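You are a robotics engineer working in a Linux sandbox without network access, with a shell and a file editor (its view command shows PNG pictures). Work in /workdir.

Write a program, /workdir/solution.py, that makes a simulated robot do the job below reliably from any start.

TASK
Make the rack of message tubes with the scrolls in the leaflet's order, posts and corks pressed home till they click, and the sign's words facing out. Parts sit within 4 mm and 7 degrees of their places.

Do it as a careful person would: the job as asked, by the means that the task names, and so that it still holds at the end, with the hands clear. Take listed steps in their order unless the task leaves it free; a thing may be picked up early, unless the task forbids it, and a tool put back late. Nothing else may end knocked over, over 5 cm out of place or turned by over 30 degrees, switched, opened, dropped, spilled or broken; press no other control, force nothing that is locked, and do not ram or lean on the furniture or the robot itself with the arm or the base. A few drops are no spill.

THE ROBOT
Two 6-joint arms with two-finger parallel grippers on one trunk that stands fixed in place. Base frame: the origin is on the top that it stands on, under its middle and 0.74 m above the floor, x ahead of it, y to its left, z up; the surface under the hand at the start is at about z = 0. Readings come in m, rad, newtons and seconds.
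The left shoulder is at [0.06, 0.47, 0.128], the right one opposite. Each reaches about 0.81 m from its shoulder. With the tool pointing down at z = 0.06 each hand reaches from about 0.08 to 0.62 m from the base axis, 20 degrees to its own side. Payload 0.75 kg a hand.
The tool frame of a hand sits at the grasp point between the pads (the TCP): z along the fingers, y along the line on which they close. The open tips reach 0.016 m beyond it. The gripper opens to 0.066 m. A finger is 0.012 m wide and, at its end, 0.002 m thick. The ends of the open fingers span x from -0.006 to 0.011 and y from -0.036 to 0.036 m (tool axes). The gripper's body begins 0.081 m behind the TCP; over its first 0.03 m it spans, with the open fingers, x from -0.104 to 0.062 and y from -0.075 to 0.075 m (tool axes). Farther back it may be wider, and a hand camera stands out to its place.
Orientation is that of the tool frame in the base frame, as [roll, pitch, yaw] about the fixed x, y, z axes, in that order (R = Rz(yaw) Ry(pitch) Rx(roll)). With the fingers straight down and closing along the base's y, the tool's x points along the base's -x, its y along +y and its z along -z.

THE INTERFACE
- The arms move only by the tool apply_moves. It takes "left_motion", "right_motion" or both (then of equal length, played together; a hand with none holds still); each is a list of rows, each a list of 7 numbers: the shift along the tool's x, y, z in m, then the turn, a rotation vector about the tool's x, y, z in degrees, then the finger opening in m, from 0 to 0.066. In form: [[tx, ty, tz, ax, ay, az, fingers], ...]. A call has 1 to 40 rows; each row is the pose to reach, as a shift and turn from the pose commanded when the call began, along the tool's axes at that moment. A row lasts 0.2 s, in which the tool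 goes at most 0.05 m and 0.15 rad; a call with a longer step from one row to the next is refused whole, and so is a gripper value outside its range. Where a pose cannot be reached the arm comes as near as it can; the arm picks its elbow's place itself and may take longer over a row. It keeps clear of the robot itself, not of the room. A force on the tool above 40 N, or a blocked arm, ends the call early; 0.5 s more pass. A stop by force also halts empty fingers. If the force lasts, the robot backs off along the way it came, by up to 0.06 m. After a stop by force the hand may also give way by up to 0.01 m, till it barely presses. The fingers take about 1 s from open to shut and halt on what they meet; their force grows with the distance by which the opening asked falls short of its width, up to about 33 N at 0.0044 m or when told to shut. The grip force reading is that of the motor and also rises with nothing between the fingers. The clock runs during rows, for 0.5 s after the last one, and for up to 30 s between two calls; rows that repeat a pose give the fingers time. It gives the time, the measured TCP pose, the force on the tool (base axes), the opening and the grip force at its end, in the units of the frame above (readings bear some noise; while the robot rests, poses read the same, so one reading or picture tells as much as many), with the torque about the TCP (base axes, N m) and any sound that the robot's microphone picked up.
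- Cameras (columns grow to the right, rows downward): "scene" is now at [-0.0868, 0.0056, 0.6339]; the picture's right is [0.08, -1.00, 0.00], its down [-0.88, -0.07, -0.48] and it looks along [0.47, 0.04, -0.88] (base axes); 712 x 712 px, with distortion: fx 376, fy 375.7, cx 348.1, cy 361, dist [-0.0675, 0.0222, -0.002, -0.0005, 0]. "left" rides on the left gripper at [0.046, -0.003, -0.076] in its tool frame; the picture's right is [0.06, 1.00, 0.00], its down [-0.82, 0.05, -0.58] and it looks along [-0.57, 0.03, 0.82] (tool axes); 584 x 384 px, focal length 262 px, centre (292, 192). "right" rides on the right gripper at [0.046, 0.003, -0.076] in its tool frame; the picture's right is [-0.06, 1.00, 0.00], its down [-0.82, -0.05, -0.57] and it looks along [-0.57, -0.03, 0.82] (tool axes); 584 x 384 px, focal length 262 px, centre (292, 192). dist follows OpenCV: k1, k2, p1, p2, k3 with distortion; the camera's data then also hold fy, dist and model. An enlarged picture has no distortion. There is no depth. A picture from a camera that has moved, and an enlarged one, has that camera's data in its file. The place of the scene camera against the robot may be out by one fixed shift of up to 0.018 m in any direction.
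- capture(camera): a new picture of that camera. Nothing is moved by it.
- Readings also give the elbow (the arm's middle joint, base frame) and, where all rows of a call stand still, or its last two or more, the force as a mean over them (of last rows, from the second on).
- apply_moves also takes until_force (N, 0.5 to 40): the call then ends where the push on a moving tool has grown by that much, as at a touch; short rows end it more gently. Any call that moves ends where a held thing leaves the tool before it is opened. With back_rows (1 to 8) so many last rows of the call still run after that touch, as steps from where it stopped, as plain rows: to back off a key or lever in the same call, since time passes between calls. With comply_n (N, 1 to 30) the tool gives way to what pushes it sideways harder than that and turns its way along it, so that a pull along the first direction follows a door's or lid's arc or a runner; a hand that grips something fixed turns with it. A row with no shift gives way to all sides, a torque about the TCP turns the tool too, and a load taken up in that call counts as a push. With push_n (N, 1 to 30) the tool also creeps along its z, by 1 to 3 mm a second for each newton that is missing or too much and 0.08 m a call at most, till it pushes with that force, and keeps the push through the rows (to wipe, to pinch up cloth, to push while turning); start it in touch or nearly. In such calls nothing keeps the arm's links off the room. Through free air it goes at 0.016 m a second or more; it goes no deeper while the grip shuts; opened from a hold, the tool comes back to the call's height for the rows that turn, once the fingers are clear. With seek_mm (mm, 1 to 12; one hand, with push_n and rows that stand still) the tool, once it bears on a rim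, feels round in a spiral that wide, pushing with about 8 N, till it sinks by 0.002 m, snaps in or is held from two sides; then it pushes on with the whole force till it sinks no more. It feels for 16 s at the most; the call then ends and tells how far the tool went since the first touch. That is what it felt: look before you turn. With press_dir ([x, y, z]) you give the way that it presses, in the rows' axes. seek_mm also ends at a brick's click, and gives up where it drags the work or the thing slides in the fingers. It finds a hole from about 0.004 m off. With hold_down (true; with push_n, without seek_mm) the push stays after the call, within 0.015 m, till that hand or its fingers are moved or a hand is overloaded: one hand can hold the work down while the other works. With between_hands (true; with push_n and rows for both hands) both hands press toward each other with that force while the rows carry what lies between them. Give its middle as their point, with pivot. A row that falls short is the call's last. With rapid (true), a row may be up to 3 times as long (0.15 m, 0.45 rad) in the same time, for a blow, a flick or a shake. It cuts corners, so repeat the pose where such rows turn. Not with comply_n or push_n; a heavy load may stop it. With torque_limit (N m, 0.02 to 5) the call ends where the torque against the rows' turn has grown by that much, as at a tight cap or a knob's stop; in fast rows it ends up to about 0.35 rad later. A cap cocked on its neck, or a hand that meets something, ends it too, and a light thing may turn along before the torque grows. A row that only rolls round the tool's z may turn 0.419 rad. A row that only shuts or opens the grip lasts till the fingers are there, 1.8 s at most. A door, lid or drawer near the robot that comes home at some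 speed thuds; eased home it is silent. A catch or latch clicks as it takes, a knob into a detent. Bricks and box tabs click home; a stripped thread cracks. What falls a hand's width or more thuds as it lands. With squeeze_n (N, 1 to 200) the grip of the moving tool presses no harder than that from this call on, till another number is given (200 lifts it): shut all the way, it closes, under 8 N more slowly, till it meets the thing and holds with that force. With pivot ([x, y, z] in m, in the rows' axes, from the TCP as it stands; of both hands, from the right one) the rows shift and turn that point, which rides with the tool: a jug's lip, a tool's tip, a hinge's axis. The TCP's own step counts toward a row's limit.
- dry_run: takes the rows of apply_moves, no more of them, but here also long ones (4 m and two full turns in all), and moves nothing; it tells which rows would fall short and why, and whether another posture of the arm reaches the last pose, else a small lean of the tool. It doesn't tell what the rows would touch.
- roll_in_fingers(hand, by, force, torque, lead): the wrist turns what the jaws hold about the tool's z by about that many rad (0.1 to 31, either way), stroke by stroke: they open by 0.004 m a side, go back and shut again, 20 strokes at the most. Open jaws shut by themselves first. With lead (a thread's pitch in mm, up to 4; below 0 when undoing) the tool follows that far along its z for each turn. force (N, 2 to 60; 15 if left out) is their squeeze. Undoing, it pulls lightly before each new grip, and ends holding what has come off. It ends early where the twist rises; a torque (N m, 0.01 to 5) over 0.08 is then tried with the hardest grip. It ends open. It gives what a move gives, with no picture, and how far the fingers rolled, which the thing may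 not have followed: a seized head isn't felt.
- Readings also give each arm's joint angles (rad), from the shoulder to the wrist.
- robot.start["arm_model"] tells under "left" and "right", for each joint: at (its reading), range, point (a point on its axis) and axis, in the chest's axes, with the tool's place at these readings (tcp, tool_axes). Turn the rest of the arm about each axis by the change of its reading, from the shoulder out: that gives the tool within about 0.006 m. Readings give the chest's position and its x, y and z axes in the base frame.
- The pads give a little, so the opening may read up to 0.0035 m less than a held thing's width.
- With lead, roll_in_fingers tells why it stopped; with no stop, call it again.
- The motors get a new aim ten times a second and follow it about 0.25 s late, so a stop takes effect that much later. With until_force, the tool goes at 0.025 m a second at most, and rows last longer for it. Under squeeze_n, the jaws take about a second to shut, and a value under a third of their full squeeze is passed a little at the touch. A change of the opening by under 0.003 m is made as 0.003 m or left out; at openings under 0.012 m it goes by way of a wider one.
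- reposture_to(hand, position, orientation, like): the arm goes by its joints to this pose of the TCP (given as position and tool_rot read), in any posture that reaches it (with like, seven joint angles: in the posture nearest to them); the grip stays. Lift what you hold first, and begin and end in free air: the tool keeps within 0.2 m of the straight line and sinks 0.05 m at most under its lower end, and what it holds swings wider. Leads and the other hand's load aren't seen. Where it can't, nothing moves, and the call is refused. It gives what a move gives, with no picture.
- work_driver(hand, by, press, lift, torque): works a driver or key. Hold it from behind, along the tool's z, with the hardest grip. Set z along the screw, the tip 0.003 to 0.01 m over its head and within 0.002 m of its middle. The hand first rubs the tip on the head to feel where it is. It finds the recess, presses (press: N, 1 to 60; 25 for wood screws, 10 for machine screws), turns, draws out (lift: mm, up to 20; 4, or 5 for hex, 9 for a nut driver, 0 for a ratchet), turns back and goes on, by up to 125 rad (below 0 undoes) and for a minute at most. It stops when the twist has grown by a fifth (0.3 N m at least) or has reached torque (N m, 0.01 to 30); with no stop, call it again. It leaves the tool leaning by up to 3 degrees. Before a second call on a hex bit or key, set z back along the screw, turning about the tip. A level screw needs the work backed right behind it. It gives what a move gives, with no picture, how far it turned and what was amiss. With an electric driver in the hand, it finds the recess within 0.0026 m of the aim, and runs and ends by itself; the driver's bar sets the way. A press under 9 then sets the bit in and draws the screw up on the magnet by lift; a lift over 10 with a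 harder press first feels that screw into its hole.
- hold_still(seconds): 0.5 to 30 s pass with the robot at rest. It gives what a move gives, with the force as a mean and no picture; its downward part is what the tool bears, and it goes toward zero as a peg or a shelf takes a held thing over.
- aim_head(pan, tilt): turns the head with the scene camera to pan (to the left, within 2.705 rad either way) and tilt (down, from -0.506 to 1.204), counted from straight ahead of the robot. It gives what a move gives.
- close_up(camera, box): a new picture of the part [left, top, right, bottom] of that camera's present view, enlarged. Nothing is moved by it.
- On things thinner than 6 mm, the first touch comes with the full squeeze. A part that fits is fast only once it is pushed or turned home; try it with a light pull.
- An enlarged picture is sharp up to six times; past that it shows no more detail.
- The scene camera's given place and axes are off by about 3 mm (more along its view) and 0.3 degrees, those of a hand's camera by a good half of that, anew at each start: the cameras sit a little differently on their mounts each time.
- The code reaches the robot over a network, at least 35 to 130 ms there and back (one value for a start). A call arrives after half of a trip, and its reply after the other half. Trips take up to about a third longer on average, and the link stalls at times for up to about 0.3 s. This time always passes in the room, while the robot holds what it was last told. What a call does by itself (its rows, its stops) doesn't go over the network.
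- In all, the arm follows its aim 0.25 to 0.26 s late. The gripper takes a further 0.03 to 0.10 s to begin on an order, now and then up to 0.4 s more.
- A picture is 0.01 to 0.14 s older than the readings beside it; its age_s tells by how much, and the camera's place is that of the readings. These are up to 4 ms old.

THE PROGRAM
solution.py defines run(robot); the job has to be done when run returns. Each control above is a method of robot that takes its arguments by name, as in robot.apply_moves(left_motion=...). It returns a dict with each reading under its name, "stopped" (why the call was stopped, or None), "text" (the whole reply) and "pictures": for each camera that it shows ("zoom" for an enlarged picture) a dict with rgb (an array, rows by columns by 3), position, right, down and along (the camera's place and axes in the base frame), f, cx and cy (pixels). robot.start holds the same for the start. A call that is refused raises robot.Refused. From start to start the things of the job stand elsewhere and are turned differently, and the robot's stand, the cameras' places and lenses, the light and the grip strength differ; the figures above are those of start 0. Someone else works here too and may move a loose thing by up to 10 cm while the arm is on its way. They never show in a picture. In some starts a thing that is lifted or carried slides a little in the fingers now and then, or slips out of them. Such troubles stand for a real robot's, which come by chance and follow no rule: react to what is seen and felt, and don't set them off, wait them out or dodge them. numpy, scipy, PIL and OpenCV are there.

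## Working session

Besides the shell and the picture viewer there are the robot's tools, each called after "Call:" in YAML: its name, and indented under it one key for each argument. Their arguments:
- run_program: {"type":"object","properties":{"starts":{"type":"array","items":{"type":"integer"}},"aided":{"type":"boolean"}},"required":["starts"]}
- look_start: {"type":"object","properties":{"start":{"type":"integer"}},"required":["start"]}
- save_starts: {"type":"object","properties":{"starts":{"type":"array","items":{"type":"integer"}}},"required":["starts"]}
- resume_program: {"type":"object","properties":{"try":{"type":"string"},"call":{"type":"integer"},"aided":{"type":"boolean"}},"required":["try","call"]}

Start 0 reads:
t: 0.0
left_position: [0.3458, 0.0772, 0.2224]
left_tool_rot: [3.13, -0.009, 3.14]
left_ft_force: [0.4, -0.9, 0.5]
left_wrist_torque: [-0.02, -0.03, -0.05]
left_gripper_width: 0.0659
left_gripper_force: 0.1
left_joint angles: [0.941, 0.492, 0.0, 0.885, 0.0, 1.778, 0.939]
left_elbow: [0.1741, 0.3128, 0.364]
right_position: [0.3223, -0.1465, 0.2237]
right_tool_rot: [-3.131, -0.007, -3.14]
right_ft_force: [-0.2, -0.1, 0.3]
right_wrist_torque: [0.02, -0.01, 0.0]
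right_gripper_width: 0.0659
right_gripper_force: 0.2
right_joint angles: [0.89, 0.204, 0.0, 1.319, 0.0, 1.63, 0.888]
right_elbow: [0.135, -0.3769, 0.41]
chest position: [0.0001, -0.0, 0.1281]
chest axes: [[1.0, 0.0, 0.0], [0.0, 1.0, 0.0], [0.0, 0.0, 1.0]]
head pan, tilt: [0.075, 1.075]
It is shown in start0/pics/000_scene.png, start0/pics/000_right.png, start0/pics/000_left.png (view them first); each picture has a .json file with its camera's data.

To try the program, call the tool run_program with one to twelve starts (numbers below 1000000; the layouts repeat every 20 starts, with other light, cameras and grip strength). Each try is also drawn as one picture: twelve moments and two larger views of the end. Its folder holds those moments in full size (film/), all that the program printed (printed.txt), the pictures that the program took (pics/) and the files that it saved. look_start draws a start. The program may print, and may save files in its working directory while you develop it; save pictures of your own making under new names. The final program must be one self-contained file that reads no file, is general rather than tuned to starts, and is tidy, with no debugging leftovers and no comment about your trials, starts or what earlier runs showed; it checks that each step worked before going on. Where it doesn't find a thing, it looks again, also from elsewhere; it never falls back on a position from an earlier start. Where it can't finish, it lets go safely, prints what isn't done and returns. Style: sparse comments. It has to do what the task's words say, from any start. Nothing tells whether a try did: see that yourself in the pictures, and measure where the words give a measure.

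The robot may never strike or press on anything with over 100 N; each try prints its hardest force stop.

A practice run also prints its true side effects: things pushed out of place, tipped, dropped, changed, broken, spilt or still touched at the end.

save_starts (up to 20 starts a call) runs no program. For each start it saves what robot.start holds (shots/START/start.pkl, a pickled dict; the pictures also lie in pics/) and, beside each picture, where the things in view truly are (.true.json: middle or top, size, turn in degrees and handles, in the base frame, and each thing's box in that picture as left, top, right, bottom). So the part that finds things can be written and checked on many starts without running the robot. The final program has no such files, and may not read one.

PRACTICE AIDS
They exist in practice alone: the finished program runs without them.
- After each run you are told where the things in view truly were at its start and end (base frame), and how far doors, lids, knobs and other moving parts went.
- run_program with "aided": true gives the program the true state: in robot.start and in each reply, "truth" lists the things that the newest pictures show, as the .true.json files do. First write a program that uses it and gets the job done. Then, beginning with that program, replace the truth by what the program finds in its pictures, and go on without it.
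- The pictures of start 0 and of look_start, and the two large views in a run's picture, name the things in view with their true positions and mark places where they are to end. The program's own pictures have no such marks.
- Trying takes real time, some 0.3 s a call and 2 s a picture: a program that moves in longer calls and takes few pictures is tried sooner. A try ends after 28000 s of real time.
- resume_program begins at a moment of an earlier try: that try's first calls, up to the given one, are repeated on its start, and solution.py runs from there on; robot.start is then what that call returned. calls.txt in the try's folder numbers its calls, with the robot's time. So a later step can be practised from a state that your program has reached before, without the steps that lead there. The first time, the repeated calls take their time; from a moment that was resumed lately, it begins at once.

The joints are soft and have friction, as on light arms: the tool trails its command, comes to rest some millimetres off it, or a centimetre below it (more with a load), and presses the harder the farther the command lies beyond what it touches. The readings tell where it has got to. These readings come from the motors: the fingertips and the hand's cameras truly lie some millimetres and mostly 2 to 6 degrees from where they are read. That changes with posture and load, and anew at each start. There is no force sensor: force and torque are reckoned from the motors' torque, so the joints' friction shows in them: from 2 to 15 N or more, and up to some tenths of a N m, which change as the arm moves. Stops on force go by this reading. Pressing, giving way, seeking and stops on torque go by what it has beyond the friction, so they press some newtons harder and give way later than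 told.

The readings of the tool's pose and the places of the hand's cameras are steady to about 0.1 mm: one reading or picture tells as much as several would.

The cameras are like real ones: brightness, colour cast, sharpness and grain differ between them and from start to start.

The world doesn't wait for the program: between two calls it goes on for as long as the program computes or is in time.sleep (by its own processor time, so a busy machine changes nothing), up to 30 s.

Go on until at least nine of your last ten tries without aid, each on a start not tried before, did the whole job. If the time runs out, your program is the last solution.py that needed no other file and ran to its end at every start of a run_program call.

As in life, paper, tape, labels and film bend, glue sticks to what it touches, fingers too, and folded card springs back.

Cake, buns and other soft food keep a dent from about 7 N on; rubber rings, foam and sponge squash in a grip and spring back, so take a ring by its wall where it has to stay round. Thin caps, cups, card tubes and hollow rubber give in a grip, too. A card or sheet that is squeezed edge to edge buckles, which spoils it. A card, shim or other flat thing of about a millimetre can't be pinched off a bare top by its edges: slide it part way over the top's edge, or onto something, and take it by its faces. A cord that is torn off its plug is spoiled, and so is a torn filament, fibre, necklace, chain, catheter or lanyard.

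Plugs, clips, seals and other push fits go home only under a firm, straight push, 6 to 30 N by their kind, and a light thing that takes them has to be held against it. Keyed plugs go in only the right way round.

```bash
cd /workdir; ls -laR . | head -50; cat start0/pics/*.json; nproc; free -g; python3 -c "import numpy, scipy, cv2, PIL; print(numpy.__version__, scipy.__version__, cv2.__version__, PIL.__version__)"; python3 --version; pip list 2>/dev/null
```

```text
.:
total 16
drwxr-xr-x  4 agent agent 4096 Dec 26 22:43 .
drwxr-xr-x 22 root  root  4096 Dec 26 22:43 ..
drwxr-xr-x  2 agent agent 4096 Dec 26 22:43 pics
drwxr-xr-x  3 agent agent 4096 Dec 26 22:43 start0

./pics:
total 8
drwxr-xr-x 2 agent agent 4096 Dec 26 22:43 .
drwxr-xr-x 4 agent agent 4096 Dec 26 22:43 ..

./start0:
total 12
drwxr-xr-x 3 agent agent 4096 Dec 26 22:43 .
drwxr-xr-x 4 agent agent 4096 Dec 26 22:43 ..
drwxr-xr-x 2 agent agent 4096 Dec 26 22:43 pics

./start0/pics:
total 1372
drwxr-xr-x 2 agent agent   4096 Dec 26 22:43 .
drwxr-xr-x 3 agent agent   4096 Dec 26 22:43 ..
-rw-r--r-- 1 agent agent    198 Jan  1  1970 000_left.json
-rw-r--r-- 1 agent agent 287747 Jan  1  1970 000_left.png
-rw-r--r-- 1 agent agent    199 Jan  1  1970 000_right.json
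-rw-r--r-- 1 agent agent 319481 Jan  1  1970 000_right.png
-rw-r--r-- 1 agent agent    278 Jan  1  1970 000_scene.json
-rw-r--r-- 1 agent agent 771265 Jan  1  1970 000_scene.png
{"position": [0.2995, 0.0735, 0.2986], "right": [-0.0577, 0.9983, 0.0115], "down": [0.8215, 0.0408, 0.5687], "along": [0.5672, 0.0423, -0.8225], "f": 262.1, "cx": 292.0, "cy": 192.0, "age_s": 0.026}{"position": [0.2774, -0.1431, 0.301], "right": [0.0595, 0.9981, -0.0112], "down": [0.8208, -0.0425, 0.5697], "along": [0.5681, -0.043, -0.8218], "f": 262.1, "cx": 292.0, "cy": 192.0, "age_s": 0.044}{"position": [-0.0868, 0.0056, 0.6339], "right": [0.0753, -0.9972, 0.0], "down": [-0.8769, -0.0662, -0.4761], "along": [0.4748, 0.0359, -0.8794], "f": 376.0, "cx": 348.1, "cy": 361.0, "fy": 375.7, "dist": [-0.0675, 0.0222, -0.002, -0.0005, 0], "model": "radial", "age_s": 0.053}2
               total        used        free      shared  buff/cache   available
Mem:               3           0           3           0           0           3
Swap:              0           0           0
2.3.5 1.16.1 4.12.0 12.3.0
Python 3.13.15
```

View /workdir/start0/pics/000_scene.png

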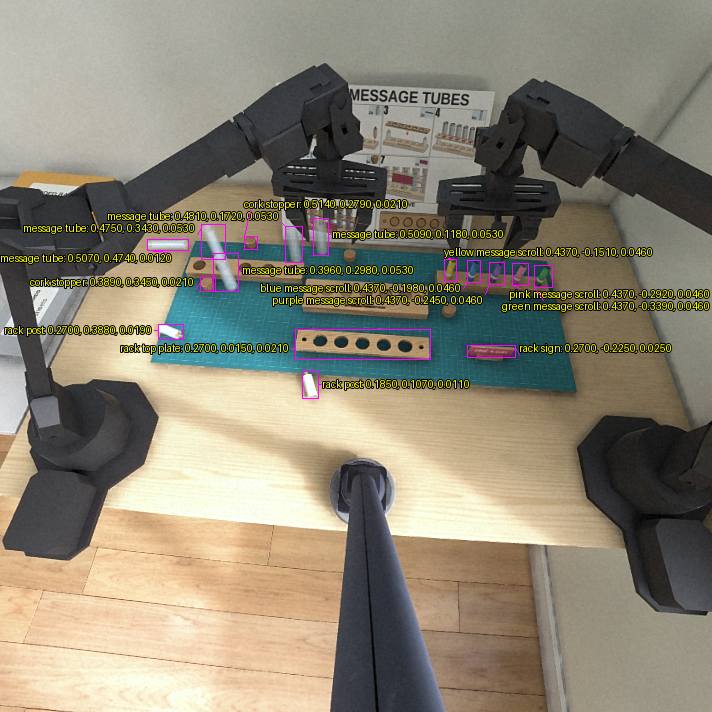

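View /workdir/start0/pics/000_right.png

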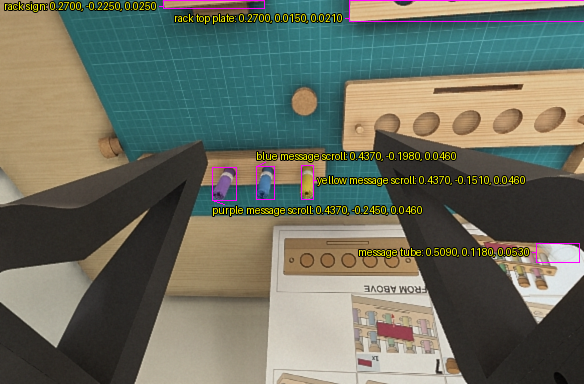

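View /workdir/start0/pics/000_left.png

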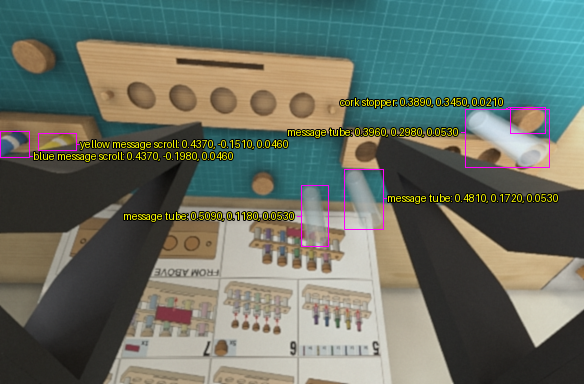

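Call:
save_starts:
  starts: [0,1,2,3,4,5,6,7,8,9,10,11,12,13,14,15,16,17,18,19]

```text
shots/0: start.pkl, pics/000_scene.true.json, pics/000_right.true.json, pics/000_left.true.json
shots/1: start.pkl, pics/000_scene.true.json, pics/000_right.true.json, pics/000_left.true.json
shots/2: start.pkl, pics/000_scene.true.json, pics/000_right.true.json, pics/000_left.true.json
shots/3: start.pkl, pics/000_scene.true.json, pics/000_right.true.json, pics/000_left.true.json
shots/4: start.pkl, pics/000_scene.true.json, pics/000_right.true.json, pics/000_left.true.json
shots/5: start.pkl, pics/000_scene.true.json, pics/000_right.true.json, pics/000_left.true.json
shots/6: start.pkl, pics/000_scene.true.json, pics/000_right.true.json, pics/000_left.true.json
shots/7: start.pkl, pics/000_scene.true.json, pics/000_right.true.json, pics/000_left.true.json
shots/8: start.pkl, pics/000_scene.true.json, pics/000_right.true.json, pics/000_left.true.json
shots/9: start.pkl, pics/000_scene.true.json, pics/000_right.true.json, pics/000_left.true.json
shots/10: start.pkl, pics/000_scene.true.json, pics/000_right.true.json, pics/000_left.true.json
shots/11: start.pkl, pics/000_scene.true.json, pics/000_right.true.json, pics/000_left.true.json
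shots/12: start.pkl, pics/000_scene.true.json, pics/000_right.true.json, pics/000_left.true.json
shots/13: start.pkl, pics/000_scene.true.json, pics/000_right.true.json, pics/000_left.true.json
shots/14: start.pkl, pics/000_scene.true.json, pics/000_right.true.json, pics/000_left.true.json
shots/15: start.pkl, pics/000_scene.true.json, pics/000_right.true.json, pics/000_left.true.json
shots/16: start.pkl, pics/000_scene.true.json, pics/000_right.true.json, pics/000_left.true.json
shots/17: start.pkl, pics/000_scene.true.json, pics/000_right.true.json, pics/000_left.true.json
shots/18: start.pkl, pics/000_scene.true.json, pics/000_right.true.json, pics/000_left.true.json
shots/19: start.pkl, pics/000_scene.true.json, pics/000_right.true.json, pics/000_left.true.json
```

Call:
look_start:
  start: 1

```text
t: 0.0
left_position: [0.331, 0.1271, 0.2232]
left_tool_rot: [3.129, -0.009, -3.141]
left_ft_force: [-0.5, 0.7, -0.1]
left_wrist_torque: [0.04, -0.01, -0.02]
left_gripper_width: 0.066
left_gripper_force: 0.1
left_joint angles: [0.902, 0.283, 0.0, 1.211, 0.0, 1.663, 0.901]
left_elbow: [0.147, 0.3592, 0.399]
right_position: [0.3276, -0.1349, 0.2238]
right_tool_rot: [-3.131, -0.007, -3.14]
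right_ft_force: [0.0, 0.0, 0.2]
right_wrist_torque: [0.03, 0.04, -0.02]
right_gripper_width: 0.066
right_gripper_force: 0.0
right_joint angles: [0.897, 0.25, 0.0, 1.255, 0.0, 1.649, 0.895]
right_elbow: [0.1421, -0.3669, 0.4039]
chest position: [0.0, -0.0001, 0.1281]
chest axes: [[1.0, 0.0, 0.0], [0.0, 1.0, 0.0], [0.0, 0.0, 1.0]]
head pan, tilt: [0.129, 0.801]
pictures: runs/002_start1/pics/000_scene.png, runs/002_start1/pics/000_right.png, runs/002_start1/pics/000_left.png
```

```bash
cd /workdir; ls -R shots/0 runs; cat shots/0/pics/000_scene.true.json; echo; python3 -c "
import pickle
s=pickle.load(open('shots/0/start.pkl','rb'))
for k,v in s.items():
    if k=='pictures':
        for c,p in v.items():
            print(c,{a:(b if a!='rgb' else b.shape) for a,b in p.items()})
    else: print(k,repr(v))
"
```

```text
runs:
002_start1

runs/002_start1:
pics

runs/002_start1/pics:
000_left.json
000_left.png
000_right.json
000_right.png
000_scene.json
000_scene.png

shots/0:
pics
start.pkl

shots/0/pics:
000_left.json
000_left.png
000_left.true.json
000_right.json
000_right.png
000_right.true.json
000_scene.json
000_scene.png
000_scene.true.json
{"time_s": 0.0, "things": [{"name": "rack top plate", "centre": [0.27, 0.015, 0.021], "size": [0.25, 0.044, 0.006], "yaw": -90.0, "tilt": 0, "foot_top_z": [0.018, 0.024], "box": [295, 329, 430, 359]}, {"name": "message tube", "centre": [0.475, 0.343, 0.053], "size": [0.026, 0.024, 0.085], "yaw": 100.0, "tilt": 0, "foot_top_z": [0.01, 0.095], "box": [201, 224, 225, 259]}, {"name": "pink message scroll", "centre": [0.437, -0.292, 0.046], "size": [0.013, 0.013, 0.066], "yaw": -90.0, "tilt": 0, "foot_top_z": [0.013, 0.079], "box": [512, 263, 528, 285]}, {"name": "message tube", "centre": [0.507, 0.474, 0.012], "size": [0.026, 0.024,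 0.085], "yaw": -176.0, "tilt": 90, "foot_top_z": [-0.005, 0.03], "box": [147, 239, 188, 250]}, {"name": "yellow message scroll", "centre": [0.437, -0.151, 0.046], "size": [0.013, 0.013, 0.066], "yaw": -90.0, "tilt": 0, "foot_top_z": [0.013, 0.079], "box": [444, 259, 456, 281]}, {"name": "message tube", "centre": [0.396, 0.298, 0.053], "size": [0.026, 0.024, 0.085], "yaw": 178.0, "tilt": 0, "foot_top_z": [0.01, 0.095], "box": [213, 253, 238, 291]}, {"name": "green message scroll", "centre": [0.437, -0.339, 0.046], "size": [0.013, 0.013, 0.066], "yaw": -90.0, "tilt": 0, "foot_top_z": [0.013, 0.079], "box": [534, 265, 552, 287]}, {"name": "message tube", "centre": [0.509, 0.118, 0.053], "size": [0.026, 0.024, 0.085], "yaw": 161.0, "tilt": 0, "foot_top_z": [0.01, 0.095], "box": [313, 218, 328, 255]}, {"name": "blue message scroll", "centre": [0.437, -0.198, 0.046], "size": [0.013, 0.013, 0.066], "yaw": -90.0, "tilt": 0, "foot_top_z": [0.013, 0.079], "box": [467, 260, 480, 282]}, {"name": "message tube", "centre": [0.481, 0.172, 0.053], "size": [0.026, 0.024, 0.085], "yaw": -111.0, "tilt": 0, "foot_top_z": [0.01, 0.095], "box": [285, 226, 302, 262]}, {"name": "purple message scroll", "centre": [0.437, -0.245, 0.046], "size": [0.013, 0.013, 0.066], "yaw": -90.0, "tilt": 0, "foot_top_z": [0.013, 0.079], "box": [489, 262, 504, 284]}, {"name": "rack sign", "centre": [0.27, -0.225, 0.025], "size": [0.08, 0.005, 0.03], "yaw": -90.0, "tilt": 0, "foot_top_z": [0.01, 0.04], "box": [467, 345, 515, 357]}, {"name": "rack post", "centre": [0.185, 0.107, 0.011], "size": [0.018, 0.018, 0.05], "yaw": -71.0, "tilt": 83, "foot_top_z": [-0.003, 0.026], "box": [302, 371, 318, 398]}, {"name": "rack post", "centre": [0.27, 0.388, 0.019], "size": [0.018, 0.018, 0.05], "yaw": 162.0, "tilt": 90, "foot_top_z":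 [0.008, 0.03], "box": [158, 324, 183, 339]}, {"name": "cork stopper", "centre": [0.389, 0.345, 0.021], "size": [0.026, 0.025, 0.021], "yaw": -18.0, "tilt": 0, "foot_top_z": [0.01, 0.031], "box": [200, 277, 215, 291]}, {"name": "cork stopper", "centre": [0.514, 0.279, 0.021], "size": [0.026, 0.025, 0.021], "yaw": 39.0, "tilt": 0, "foot_top_z": [0.01, 0.031], "box": [244, 236, 257, 249]}]}
stopped None
text 't: 0.0\nleft_position: [0.3458, 0.0772, 0.2224]\nleft_tool_rot: [3.13, -0.009, 3.14]\nleft_ft_force: [0.4, -0.9, 0.5]\nleft_wrist_torque: [-0.02, -0.03, -0.05]\nleft_gripper_width: 0.0659\nleft_gripper_force: 0.1\nleft_joint angles: [0.941, 0.492, 0.0, 0.885, 0.0, 1.778, 0.939]\nleft_elbow: [0.1741, 0.3128, 0.364]\nright_position: [0.3223, -0.1465, 0.2237]\nright_tool_rot: [-3.131, -0.007, -3.14]\nright_ft_force: [-0.2, -0.1, 0.3]\nright_wrist_torque: [0.02, -0.01, 0.0]\nright_gripper_width: 0.0659\nright_gripper_force: 0.2\nright_joint angles: [0.89, 0.204, 0.0, 1.319, 0.0, 1.63, 0.888]\nright_elbow: [0.135, -0.3769, 0.41]\nchest position: [0.0001, -0.0, 0.1281]\nchest axes: [[1.0, 0.0, 0.0], [0.0, 1.0, 0.0], [0.0, 0.0, 1.0]]\nhead pan, tilt: [0.075, 1.075]'
t 0.0
left_position [0.3458, 0.0772, 0.2224]
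left_tool_rot [3.13, -0.009, 3.14]
left_ft_force [0.4, -0.9, 0.5]
left_wrist_torque [-0.02, -0.03, -0.05]
left_gripper_width 0.0659
left_gripper_force 0.1
left_joint angles [0.941, 0.492, 0.0, 0.885, 0.0, 1.778, 0.939]
left_elbow [0.1741, 0.3128, 0.364]
right_position [0.3223, -0.1465, 0.2237]
right_tool_rot [-3.131, -0.007, -3.14]
right_ft_force [-0.2, -0.1, 0.3]
right_wrist_torque [0.02, -0.01, 0.0]
right_gripper_width 0.0659
right_gripper_force 0.2
right_joint angles [0.89, 0.204, 0.0, 1.319, 0.0, 1.63, 0.888]
right_elbow [0.135, -0.3769, 0.41]
chest position [0.0001, -0.0, 0.1281]
chest axes [[1.0, 0.0, 0.0], [0.0, 1.0, 0.0], [0.0, 0.0, 1.0]]
head pan, tilt [0.075, 1.075]
scene {'position': array([-0.0868,  0.0056,  0.6339]), 'right': array([ 0.0753, -0.9972,  0.    ]), 'down': array([-0.8769, -0.0662, -0.4761]), 'along': array([ 0.4748,  0.0359, -0.8794]), 'f': 376.0, 'cx': 348.1, 'cy': 361.0, 'fy': 375.7, 'dist': array([-0.0675,  0.0222, -0.002 , -0.0005,  0.    ]), 'model': 'radial', 'age_s': 0.053, 'rgb': (712, 712, 3)}
right {'position': array([ 0.2774, -0.1431,  0.301 ]), 'right': array([ 0.0595,  0.9981, -0.0112]), 'down': array([ 0.8208, -0.0425,  0.5697]), 'along': array([ 0.5681, -0.043 , -0.8218]), 'f': 262.1, 'cx': 292.0, 'cy': 192.0, 'age_s': 0.044, 'rgb': (384, 584, 3)}
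left {'position': array([0.2995, 0.0735, 0.2986]), 'right': array([-0.0577,  0.9983,  0.0115]), 'down': array([0.8215, 0.0408, 0.5687]), 'along': array([ 0.5672,  0.0423, -0.8225]), 'f': 262.1, 'cx': 292.0, 'cy': 192.0, 'age_s': 0.026, 'rgb': (384, 584, 3)}
arm_model {'left': {'at': [0.94126, 0.49218, 0.0, 0.88523, 0.0007, 1.77919, 0.93951], 'range': [[-3.05433, 3.05433], [-1.81514, 1.22173], [0.0, 0.0], [0.03491, 3.10669], [-3.05433, 3.05433], [-1.8326, 2.19911], [-3.05433, 3.05433]], 'point': [[0.06, 0.47, -0.048], [0.06, 0.47, 0.0], [0.06, 0.47, 0.0], [0.1744, 0.313, 0.2363], [0.2899, 0.1543, 0.2747], [0.3477, 0.075, 0.2939], [0.3467, 0.0762, 0.1892]], 'axis': [[0.0, 0.0, -1.0], [0.8083, 0.5888, 0.0], [0.0, 0.0, 0.0], [0.8083, 0.5888, 0.0], [-0.5778, 0.7932, -0.1922], [0.8084, 0.5887, -0.0006], [0.0093, -0.0117, 0.9999]], 'slides': [False, False, False, False, False, False, False], 'tcp': [0.3459, 0.0774, 0.0942], 'tool_axes': [[-1.0, 0.001, 0.0086], [0.0011, 0.9999, 0.0117], [-0.0085, 0.0117, -0.9999]]}, 'right': {'at': [0.88959, 0.20508, 0.0, 1.31999, 0.0, 1.62961, 0.8875], 'range': [[-3.05433, 3.05433], [-1.81514, 1.22173], [0.0, 0.0], [0.03491, 3.10669], [-3.05433, 3.05433], [-1.8326, 2.19911], [-3.05433, 3.05433]], 'point': [[0.06, -0.47, -0.048], [0.06, -0.47, 0.0], [0.06, -0.47, 0.0], [0.1352, -0.3773, 0.2816], [0.261, -0.2221, 0.2908], [0.3239, -0.1445, 0.2954], [0.3231, -0.1455, 0.1906]], 'axis': [[0.0, 0.0, 1.0], [-0.7768, 0.6298, 0.0], [0.0, 0.0, 0.0], [-0.7768, 0.6298, 0.0], [0.6291, 0.776, 0.0458], [-0.7768, 0.6298, 0.0], [-0.0082, -0.0102, -0.9999]], 'slides': [False, False, False, False, False, False, False], 'tcp': [0.3223, -0.1465, 0.0956], 'tool_axes': [[-1.0, -0.0012, 0.0074], [-0.0012, 0.9999, -0.0102], [-0.0074, -0.0102, -0.9999]]}}
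```

View /workdir/runs/002_start1/pics/000_scene.png

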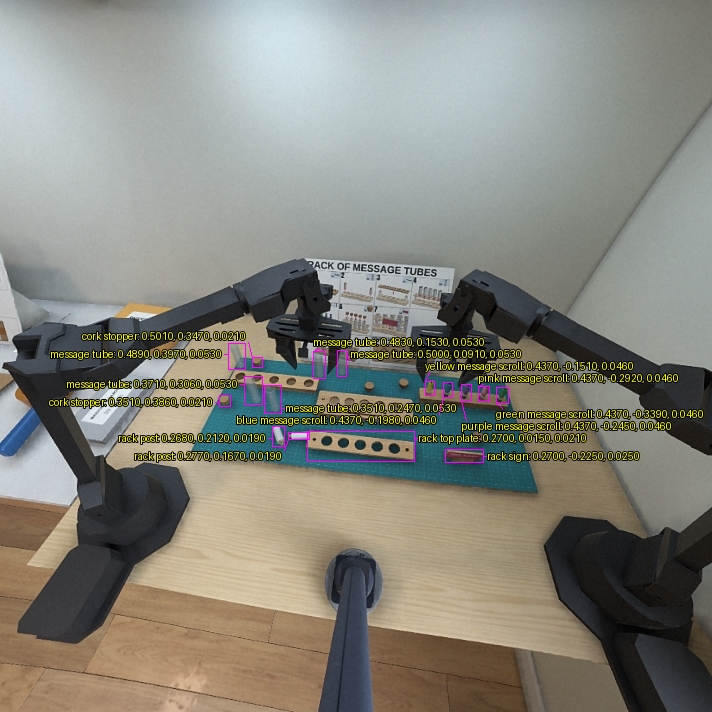

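```bash
cd /workdir; cat > tab.py <<'E'
import json,glob,sys
for s in range(20):
    th={}
    for c in ['scene','left','right']:
        for t in json.load(open(f'shots/{s}/pics/000_{c}.true.json'))['things']:
            th[(t['name'],tuple(t['centre']))]=t
    print('--',s)
    names=sorted(set(k[0] for k in th))
    for n in names:
        l=[t for k,t in th.items() if k[0]==n]
        if 'scroll' in n: continue
        print('  ',n,' | '.join('%.3f %.3f %.3f y%d t%d'%(*t['centre'],t['yaw'],t['tilt']) for t in l))
    print('   ',[(t['name'][:3],t['centre'][0],t['centre'][1]) for k,t in sorted(th.items(),key=lambda a:-a[0][1][1]) if 'scroll' in k[0]])
E
python3 tab.py
```

```text
-- 0
   cork stopper 0.389 0.345 0.021 y-18 t0 | 0.514 0.279 0.021 y39 t0
   message tube 0.475 0.343 0.053 y100 t0 | 0.507 0.474 0.012 y-176 t90 | 0.396 0.298 0.053 y178 t0 | 0.509 0.118 0.053 y161 t0 | 0.481 0.172 0.053 y-111 t0
   rack post 0.185 0.107 0.011 y-71 t83 | 0.270 0.388 0.019 y162 t90
   rack sign 0.270 -0.225 0.025 y-90 t0
   rack top plate 0.270 0.015 0.021 y-90 t0
    [('yel', 0.437, -0.151), ('blu', 0.437, -0.198), ('pur', 0.437, -0.245), ('pin', 0.437, -0.292), ('gre', 0.437, -0.339)]
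-- 1
   cork stopper 0.501 0.347 0.021 y47 t0 | 0.351 0.386 0.021 y54 t0
   message tube 0.371 0.306 0.053 y-169 t0 | 0.489 0.397 0.053 y82 t0 | 0.351 0.247 0.053 y26 t0 | 0.483 0.153 0.053 y164 t0 | 0.500 0.091 0.053 y12 t0
   rack post 0.277 0.167 0.019 y40 t90 | 0.268 0.212 0.019 y153 t90
   rack sign 0.270 -0.225 0.025 y-90 t0
   rack top plate 0.270 0.015 0.021 y-90 t0
    [('yel', 0.437, -0.151), ('blu', 0.437, -0.198), ('pur', 0.437, -0.245), ('pin', 0.437, -0.292), ('gre', 0.437, -0.339)]
-- 2
   cork stopper 0.510 0.402 0.021 y40 t0 | 0.386 0.334 0.021 y17 t0
   message tube 0.393 0.255 0.053 y24 t0 | 0.493 0.249 0.053 y39 t0 | 0.378 0.465 0.012 y-1 t90 | 0.497 0.142 0.053 y-62 t0 | 0.483 -0.015 0.053 y-2 t0
   rack post 0.217 -0.036 0.019 y-6 t90 | 0.192 0.015 0.014 y-150 t113
   rack sign 0.270 -0.225 0.025 y-90 t0
   rack top plate 0.270 0.015 0.021 y-90 t0
    [('yel', 0.437, -0.151), ('blu', 0.437, -0.198), ('pur', 0.437, -0.245), ('pin', 0.437, -0.292), ('gre', 0.437, -0.339)]
-- 3
   cork stopper 0.346 0.376 0.021 y-38 t0 | 0.392 0.290 0.021 y95 t0
   message tube 0.491 0.413 0.053 y81 t0 | 0.584 0.303 0.012 y84 t90 | 0.325 0.308 0.053 y-26 t0 | 0.490 0.114 0.053 y-2 t0 | 0.447 0.119 0.053 y-109 t0
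   rack post 0.214 0.102 0.019 y-5 t90 | 0.237 0.319 0.019 y-140 t90
   rack sign 0.270 -0.225 0.025 y-90 t0
   rack top plate 0.270 0.015 0.021 y-90 t0
    [('yel', 0.437, -0.151), ('blu', 0.437, -0.198), ('pur', 0.437, -0.245), ('pin', 0.437, -0.292), ('gre', 0.437, -0.339)]
-- 4
   cork stopper 0.479 0.271 0.021 y178 t0 | 0.434 0.430 0.013 y-179 t90
   message tube 0.504 0.314 0.053 y117 t0 | 0.507 0.378 0.053 y131 t0 | 0.371 0.402 0.053 y47 t0 | 0.364 0.181 0.053 y140 t0 | 0.452 -0.049 0.053 y-169 t0
   rack post 0.170 0.212 0.009 y139 t90 | 0.183 0.287 0.009 y159 t90
   rack sign 0.270 -0.225 0.025 y-90 t0
   rack top plate 0.270 0.015 0.021 y-90 t0
    [('yel', 0.437, -0.151), ('blu', 0.437, -0.198), ('pur', 0.437, -0.245), ('pin', 0.437, -0.292), ('gre', 0.437, -0.339)]
-- 5
   cork stopper 0.353 0.259 0.021 y105 t0 | 0.394 0.329 0.021 y35 t0
   message tube 0.383 0.396 0.053 y10 t0 | 0.330 0.369 0.053 y66 t0 | 0.575 0.407 0.012 y90 t90 | 0.510 0.091 0.053 y-80 t0 | 0.503 0.008 0.053 y88 t0
   rack post 0.187 0.238 0.011 y122 t83 | 0.224 0.317 0.019 y138 t90
   rack sign 0.270 -0.225 0.025 y-90 t0
   rack top plate 0.270 0.015 0.021 y-90 t0
    [('yel', 0.437, -0.151), ('blu', 0.437, -0.198), ('pur', 0.437, -0.245), ('pin', 0.437, -0.292), ('gre', 0.437, -0.339)]
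-- 6
   cork stopper 0.508 0.264 0.021 y-102 t0 | 0.337 0.432 0.013 y-180 t90
   message tube 0.336 0.277 0.053 y-102 t0 | 0.412 0.465 0.012 y-5 t90 | 0.519 0.317 0.053 y-158 t0 | 0.493 0.193 0.053 y-62 t0 | 0.458 -0.016 0.053 y51 t0
   rack post 0.184 -0.057 0.009 y-178 t90 | 0.179 0.008 0.009 y44 t90
   rack sign 0.270 -0.225 0.025 y-90 t0
   rack top plate 0.270 0.015 0.021 y-90 t0
    [('yel', 0.437, -0.151), ('blu', 0.437, -0.198), ('pur', 0.437, -0.245), ('pin', 0.437, -0.292), ('gre', 0.437, -0.339)]
-- 7
   cork stopper 0.476 0.279 0.021 y155 t0 | 0.567 0.274 0.011 y63 t180
   message tube 0.339 0.270 0.053 y-133 t0 | 0.520 0.361 0.053 y-80 t0 | 0.316 0.362 0.053 y-112 t0 | 0.437 0.225 0.056 y-90 t0 | 0.502 -0.125 0.053 y-70 t0
   rack post 0.250 0.367 0.019 y-153 t90 | 0.200 0.294 0.017 y146 t68
   rack sign 0.270 -0.225 0.025 y-90 t0
   rack top plate 0.270 0.015 0.021 y-90 t0
    [('yel', 0.437, -0.151), ('blu', 0.437, -0.198), ('pur', 0.437, -0.245), ('pin', 0.437, -0.292), ('gre', 0.437, -0.339)]
-- 8
   cork stopper 0.503 0.395 0.021 y39 t0 | 0.504 0.246 0.021 y19 t0
   message tube 0.364 0.299 0.053 y-152 t0 | 0.492 0.341 0.053 y-101 t0 | 0.382 0.466 0.012 y-6 t90 | 0.487 0.138 0.053 y112 t0 | 0.492 -0.129 0.053 y9 t0
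   rack post 0.311 0.176 0.019 y49 t90 | 0.282 0.368 0.019 y-82 t90
   rack sign 0.270 -0.225 0.025 y-90 t0
   rack top plate 0.270 0.015 0.021 y-90 t0
    [('yel', 0.437, -0.151), ('blu', 0.437, -0.198), ('pur', 0.437, -0.245), ('pin', 0.437, -0.292), ('gre', 0.437, -0.339)]
-- 9
   cork stopper 0.363 0.317 0.021 y38 t0 | 0.325 0.271 0.021 y105 t0
   message tube 0.577 0.259 0.012 y-95 t90 | 0.320 0.429 0.043 y-52 t0 | 0.583 0.329 0.012 y90 t90 | 0.508 0.199 0.053 y150 t0 | 0.398 0.204 0.053 y42 t0
   rack post 0.167 0.254 0.009 y170 t90 | 0.258 0.315 0.019 y58 t90
   rack sign 0.270 -0.225 0.025 y-90 t0
   rack top plate 0.270 0.015 0.021 y-90 t0
    [('yel', 0.437, -0.151), ('blu', 0.437, -0.198), ('pur', 0.437, -0.245), ('pin', 0.437, -0.292), ('gre', 0.437, -0.339)]
-- 10
   cork stopper 0.487 0.268 0.021 y-96 t0 | 0.501 0.407 0.021 y124 t0
   message tube 0.376 0.286 0.053 y-69 t0 | 0.362 0.401 0.053 y125 t0 | 0.501 0.343 0.053 y25 t0 | 0.473 0.048 0.053 y146 t0 | 0.502 0.216 0.053 y-172 t0
   rack post 0.213 0.087 0.019 y-114 t90 | 0.248 0.194 0.019 y115 t90
   rack sign 0.270 -0.225 0.025 y-90 t0
   rack top plate 0.270 0.015 0.021 y-90 t0
    [('yel', 0.437, -0.151), ('blu', 0.437, -0.198), ('pur', 0.437, -0.245), ('pin', 0.437, -0.292), ('gre', 0.437, -0.339)]
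-- 11
   cork stopper 0.454 0.379 0.011 y-13 t0 | 0.384 0.218 0.021 y80 t0
   message tube 0.523 0.303 0.053 y-154 t0 | 0.369 0.281 0.053 y28 t0 | 0.517 0.244 0.053 y-106 t0 | 0.493 -0.043 0.053 y-8 t0 | 0.333 0.154 0.053 y-38 t0
   rack post 0.216 -0.149 0.019 y97 t90 | 0.279 0.130 0.019 y19 t90
   rack sign 0.270 -0.275 0.025 y-90 t0
   rack top plate 0.270 -0.035 0.021 y-90 t0
    [('yel', 0.437, -0.201), ('blu', 0.437, -0.248), ('pur', 0.437, -0.295), ('pin', 0.437, -0.342), ('gre', 0.437, -0.389)]
-- 12
   cork stopper 0.486 0.399 0.021 y122 t0 | 0.400 0.430 0.011 y-146 t0
   message tube 0.438 0.274 0.056 y101 t0 | 0.523 0.330 0.053 y145 t0 | 0.339 0.376 0.053 y-168 t0 | 0.495 0.228 0.053 y-147 t0 | 0.459 0.123 0.053 y-70 t0
   rack post 0.290 0.402 0.019 y24 t90 | 0.289 0.361 0.019 y34 t90
   rack sign 0.270 -0.225 0.025 y-90 t0
   rack top plate 0.270 0.015 0.021 y-90 t0
    [('yel', 0.437, -0.151), ('blu', 0.437, -0.198), ('pur', 0.437, -0.245), ('pin', 0.437, -0.292), ('gre', 0.437, -0.339)]
-- 13
   cork stopper 0.479 0.360 0.021 y80 t0 | 0.508 0.211 0.021 y152 t0
   message tube 0.512 0.260 0.053 y-117 t0 | 0.387 0.346 0.053 y104 t0 | 0.334 0.316 0.053 y161 t0 | 0.498 0.090 0.053 y21 t0 | 0.395 0.147 0.053 y-18 t0
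   rack post 0.310 0.176 0.019 y72 t90 | 0.168 -0.063 0.009 y44 t90
   rack sign 0.270 -0.275 0.025 y-90 t0
   rack top plate 0.270 -0.035 0.021 y-90 t0
    [('yel', 0.437, -0.201), ('blu', 0.437, -0.248), ('pur', 0.437, -0.295), ('pin', 0.437, -0.342), ('gre', 0.437, -0.389)]
-- 14
   cork stopper 0.503 0.358 0.021 y-151 t0 | 0.390 0.348 0.021 y-84 t0
   message tube 0.363 0.263 0.053 y83 t0 | 0.336 0.201 0.053 y-121 t0 | 0.497 0.240 0.053 y37 t0 | 0.505 0.147 0.053 y39 t0 | 0.501 -0.078 0.053 y175 t0
   rack post 0.240 0.133 0.019 y116 t90 | 0.178 0.061 0.009 y167 t90
   rack sign 0.270 -0.275 0.025 y-90 t0
   rack top plate 0.270 -0.035 0.021 y-90 t0
    [('yel', 0.437, -0.201), ('blu', 0.437, -0.248), ('pur', 0.437, -0.295), ('pin', 0.437, -0.342), ('gre', 0.437, -0.389)]
-- 15
   cork stopper 0.318 0.270 0.021 y149 t0 | 0.510 0.202 0.021 y34 t0
   message tube 0.491 0.279 0.053 y70 t0 | 0.333 0.416 0.012 y0 t90 | 0.505 0.419 0.012 y178 t90 | 0.506 0.080 0.053 y3 t0 | 0.346 0.153 0.053 y57 t0
   rack post 0.185 0.257 0.013 y-137 t106 | 0.206 0.191 0.019 y131 t90
   rack sign 0.270 -0.275 0.025 y-90 t0
   rack top plate 0.270 -0.035 0.021 y-90 t0
    [('yel', 0.437, -0.201), ('blu', 0.437, -0.248), ('pur', 0.437, -0.295), ('pin', 0.437, -0.342), ('gre', 0.437, -0.389)]
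-- 16
   cork stopper 0.478 0.375 0.011 y-115 t3 | 0.371 0.195 0.021 y17 t0
   message tube 0.399 0.246 0.053 y-113 t0 | 0.338 0.271 0.053 y38 t0 | 0.398 0.427 0.012 y163 t90 | 0.494 0.092 0.053 y-140 t0 | 0.437 0.125 0.056 y-90 t0
   rack post 0.302 0.136 0.019 y-46 t90 | 0.168 0.178 0.009 y179 t90
   rack sign 0.270 -0.275 0.025 y-90 t0
   rack top plate 0.270 -0.035 0.021 y-90 t0
    [('yel', 0.437, -0.201), ('blu', 0.437, -0.248), ('pur', 0.437, -0.295), ('pin', 0.437, -0.342), ('gre', 0.437, -0.389)]
-- 17
   cork stopper 0.385 0.303 0.021 y20 t0 | 0.520 0.294 0.021 y70 t0
   message tube 0.527 0.468 0.012 y176 t90 | 0.434 0.468 0.012 y0 t90 | 0.344 0.413 0.053 y-117 t0 | 0.399 0.225 0.053 y-113 t0 | 0.487 0.146 0.053 y-147 t0
   rack post 0.187 0.097 0.013 y118 t107 | 0.212 0.297 0.019 y161 t90
   rack sign 0.270 -0.225 0.025 y-90 t0
   rack top plate 0.270 0.015 0.021 y-90 t0
    [('yel', 0.437, -0.151), ('blu', 0.437, -0.198), ('pur', 0.437, -0.245), ('pin', 0.437, -0.292), ('gre', 0.437, -0.339)]
-- 18
   cork stopper 0.379 0.425 0.011 y48 t3 | 0.269 0.251 0.021 y-124 t0
   message tube 0.434 0.363 0.053 y150 t0 | 0.290 0.307 0.053 y58 t0 | 0.352 0.270 0.053 y57 t0 | 0.305 0.182 0.053 y116 t0 | 0.428 0.216 0.053 y106 t0
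   rack post 0.146 0.307 0.016 y143 t71 | 0.167 0.052 0.019 y-165 t90
   rack sign 0.220 -0.225 0.025 y-90 t0
   rack top plate 0.220 0.015 0.021 y-90 t0
    [('yel', 0.387, -0.151), ('blu', 0.387, -0.198), ('pur', 0.387, -0.245), ('pin', 0.387, -0.292), ('gre', 0.387, -0.339)]
-- 19
   cork stopper 0.521 0.365 0.021 y136 t0 | 0.502 0.286 0.021 y18 t0
   message tube 0.321 0.412 0.053 y175 t0 | 0.364 0.253 0.053 y73 t0 | 0.394 0.316 0.053 y6 t0 | 0.476 0.081 0.053 y39 t0 | 0.472 0.128 0.053 y169 t0
   rack post 0.262 0.254 0.019 y-156 t90 | 0.227 0.250 0.019 y0 t90
   rack sign 0.270 -0.225 0.025 y-90 t0
   rack top plate 0.270 0.015 0.021 y-90 t0
    [('yel', 0.437, -0.151), ('blu', 0.437, -0.198), ('pur', 0.437, -0.245), ('pin', 0.437, -0.292), ('gre', 0.437, -0.339)]
```

```bash
cd /workdir; mkdir -p v; python3 -c "
from PIL import Image
import pickle
W=Image.new('RGB',(4*480,5*330))
for s in range(20):
    d=pickle.load(open(f'shots/{s}/start.pkl','rb'))
    p=d['pictures']['scene']
    import numpy as np
    P=np.array([.4,.03,0])-p['position']
    u=P@p['right']/(P@p['along'])*p['f']+p['cx'];v=P@p['down']/(P@p['along'])*p['f']+p['cy']
    W.paste(Image.fromarray(p['rgb']).crop((int(u-240),int(v-210),int(u+240),int(v+120))),((s%4)*480,(s//4)*330))
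    print(s,p['position'],d['head pan, tilt'],p['f'],p['dist'],d['pictures']['left']['f'],d['arm_model']['left']['point'][1],d['arm_model']['right']['point'][1],d['chest position'])
W.save('v/all.png')"
```

```text
0 [-0.0868  0.0056  0.6339] [0.075, 1.075] 376.0 [-0.0675  0.0222 -0.002  -0.0005  0.    ] 262.1 [0.06, 0.47, 0.0] [0.06, -0.47, 0.0] [0.0001, -0.0, 0.1281]
1 [-0.0677  0.012   0.6568] [0.129, 0.801] 292.3 [-0.0675  0.0222 -0.002  -0.0005  0.    ] 262.1 [0.06, 0.47, 0.0] [0.06, -0.47, 0.0] [0.0, -0.0001, 0.1281]
2 [-0.0815  0.0016  0.6388] [0.021, 1.011] 393.7 [-0.0675  0.0222 -0.002  -0.0005  0.    ] 262.1 [0.06, 0.47, 0.0] [0.06, -0.47, 0.0] [-0.0001, 0.0001, 0.1279]
3 [-0.0717 -0.001   0.65  ] [-0.01, 0.876] 381.0 [-0.0675  0.0222 -0.002  -0.0005  0.    ] 262.1 [0.06, 0.47, 0.0] [0.06, -0.47, 0.0] [0.0, 0.0, 0.128]
4 [-0.0826  0.0055  0.6378] [0.072, 1.023] 337.6 [-0.0675  0.0222 -0.002  -0.0005  0.    ] 262.1 [0.06, 0.47, 0.0] [0.06, -0.47, 0.0] [-0.0001, 0.0, 0.1278]
5 [-0.0724  0.0062  0.6494] [0.072, 0.885] 329.9 [-0.0675  0.0222 -0.002  -0.0005  0.    ] 262.1 [0.06, 0.47, 0.0] [0.06, -0.47, 0.0] [-0.0001, 0.0001, 0.128]
6 [-0.0771  0.0097  0.6441] [0.117, 0.946] 295.7 [-0.0675  0.0222 -0.002  -0.0005  0.    ] 262.1 [0.06, 0.47, 0.0] [0.06, -0.47, 0.0] [-0.0001, -0.0001, 0.1279]
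7 [-0.0905 -0.0017  0.6307] [-0.024, 1.121] 312.4 [-0.0675  0.0222 -0.002  -0.0005  0.    ] 262.1 [0.06, 0.47, 0.0] [0.06, -0.47, 0.0] [-0.0001, 0.0002, 0.1278]
8 [-0.0782  0.0093  0.6428] [0.113, 0.962] 333.3 [-0.0675  0.0222 -0.002  -0.0005  0.    ] 262.1 [0.06, 0.47, 0.0] [0.06, -0.47, 0.0] [-0.0, 0.0, 0.1278]
9 [-0.0804  0.0099  0.6404] [0.126, 0.99] 385.7 [-0.0675  0.0222 -0.002  -0.0005  0.    ] 262.1 [0.06, 0.47, 0.0] [0.06, -0.47, 0.0] [-0.0, -0.0, 0.128]
10 [-0.0811  0.0055  0.6392] [0.07, 1.004] 394.3 [-0.0675  0.0222 -0.002  -0.0005  0.    ] 262.1 [0.06, 0.47, 0.0] [0.06, -0.47, 0.0] [0.0001, -0.0002, 0.1281]
11 [-0.0908 -0.0052  0.6306] [-0.075, 1.121] 313.3 [-0.0675  0.0222 -0.002  -0.0005  0.    ] 262.1 [0.06, 0.47, 0.0] [0.06, -0.47, 0.0] [0.0001, 0.0001, 0.1281]
12 [-0.0648  0.0082  0.6609] [0.086, 0.759] 309.2 [-0.0675  0.0222 -0.002  -0.0005  0.    ] 262.1 [0.06, 0.47, 0.0] [0.06, -0.47, 0.0] [-0.0001, 0.0001, 0.128]
13 [-8.310e-02  5.000e-04  6.371e-01] [0.007, 1.031] 391.9 [-0.0675  0.0222 -0.002  -0.0005  0.    ] 262.1 [0.06, 0.47, 0.0] [0.06, -0.47, 0.0] [-0.0, 0.0001, 0.1281]
14 [-0.0779 -0.0055  0.6427] [-0.068, 0.962] 356.6 [-0.0675  0.0222 -0.002  -0.0005  0.    ] 262.1 [0.06, 0.47, 0.0] [0.06, -0.47, 0.0] [0.0002, 0.0, 0.1281]
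15 [-0.0753  0.0016  0.6455] [0.019, 0.927] 375.5 [-0.0675  0.0222 -0.002  -0.0005  0.    ] 262.1 [0.06, 0.47, 0.0] [0.06, -0.47, 0.0] [0.0001, -0.0001, 0.1279]
16 [-0.0822  0.0013  0.6381] [0.017, 1.019] 364.8 [-0.0675  0.0222 -0.002  -0.0005  0.    ] 262.1 [0.06, 0.47, 0.0] [0.06, -0.47, 0.0] [-0.0001, 0.0, 0.128]
17 [-0.0871  0.0041  0.6336] [0.056, 1.079] 302.6 [-0.0675  0.0222 -0.002  -0.0005  0.    ] 262.1 [0.06, 0.47, 0.0] [0.06, -0.47, 0.0] [0.0, 0.0, 0.128]
18 [-0.0849  0.006   0.6356] [0.08, 1.052] 370.0 [-0.0675  0.0222 -0.002  -0.0005  0.    ] 262.1 [0.06, 0.47, 0.0] [0.06, -0.47, 0.0] [0.0, -0.0001, 0.128]
19 [-0.0828  0.0078  0.6378] [0.099, 1.023] 362.1 [-0.0675  0.0222 -0.002  -0.0005  0.    ] 262.1 [0.06, 0.47, 0.0] [0.06, -0.47, 0.0] [0.0003, 0.0, 0.128]
```

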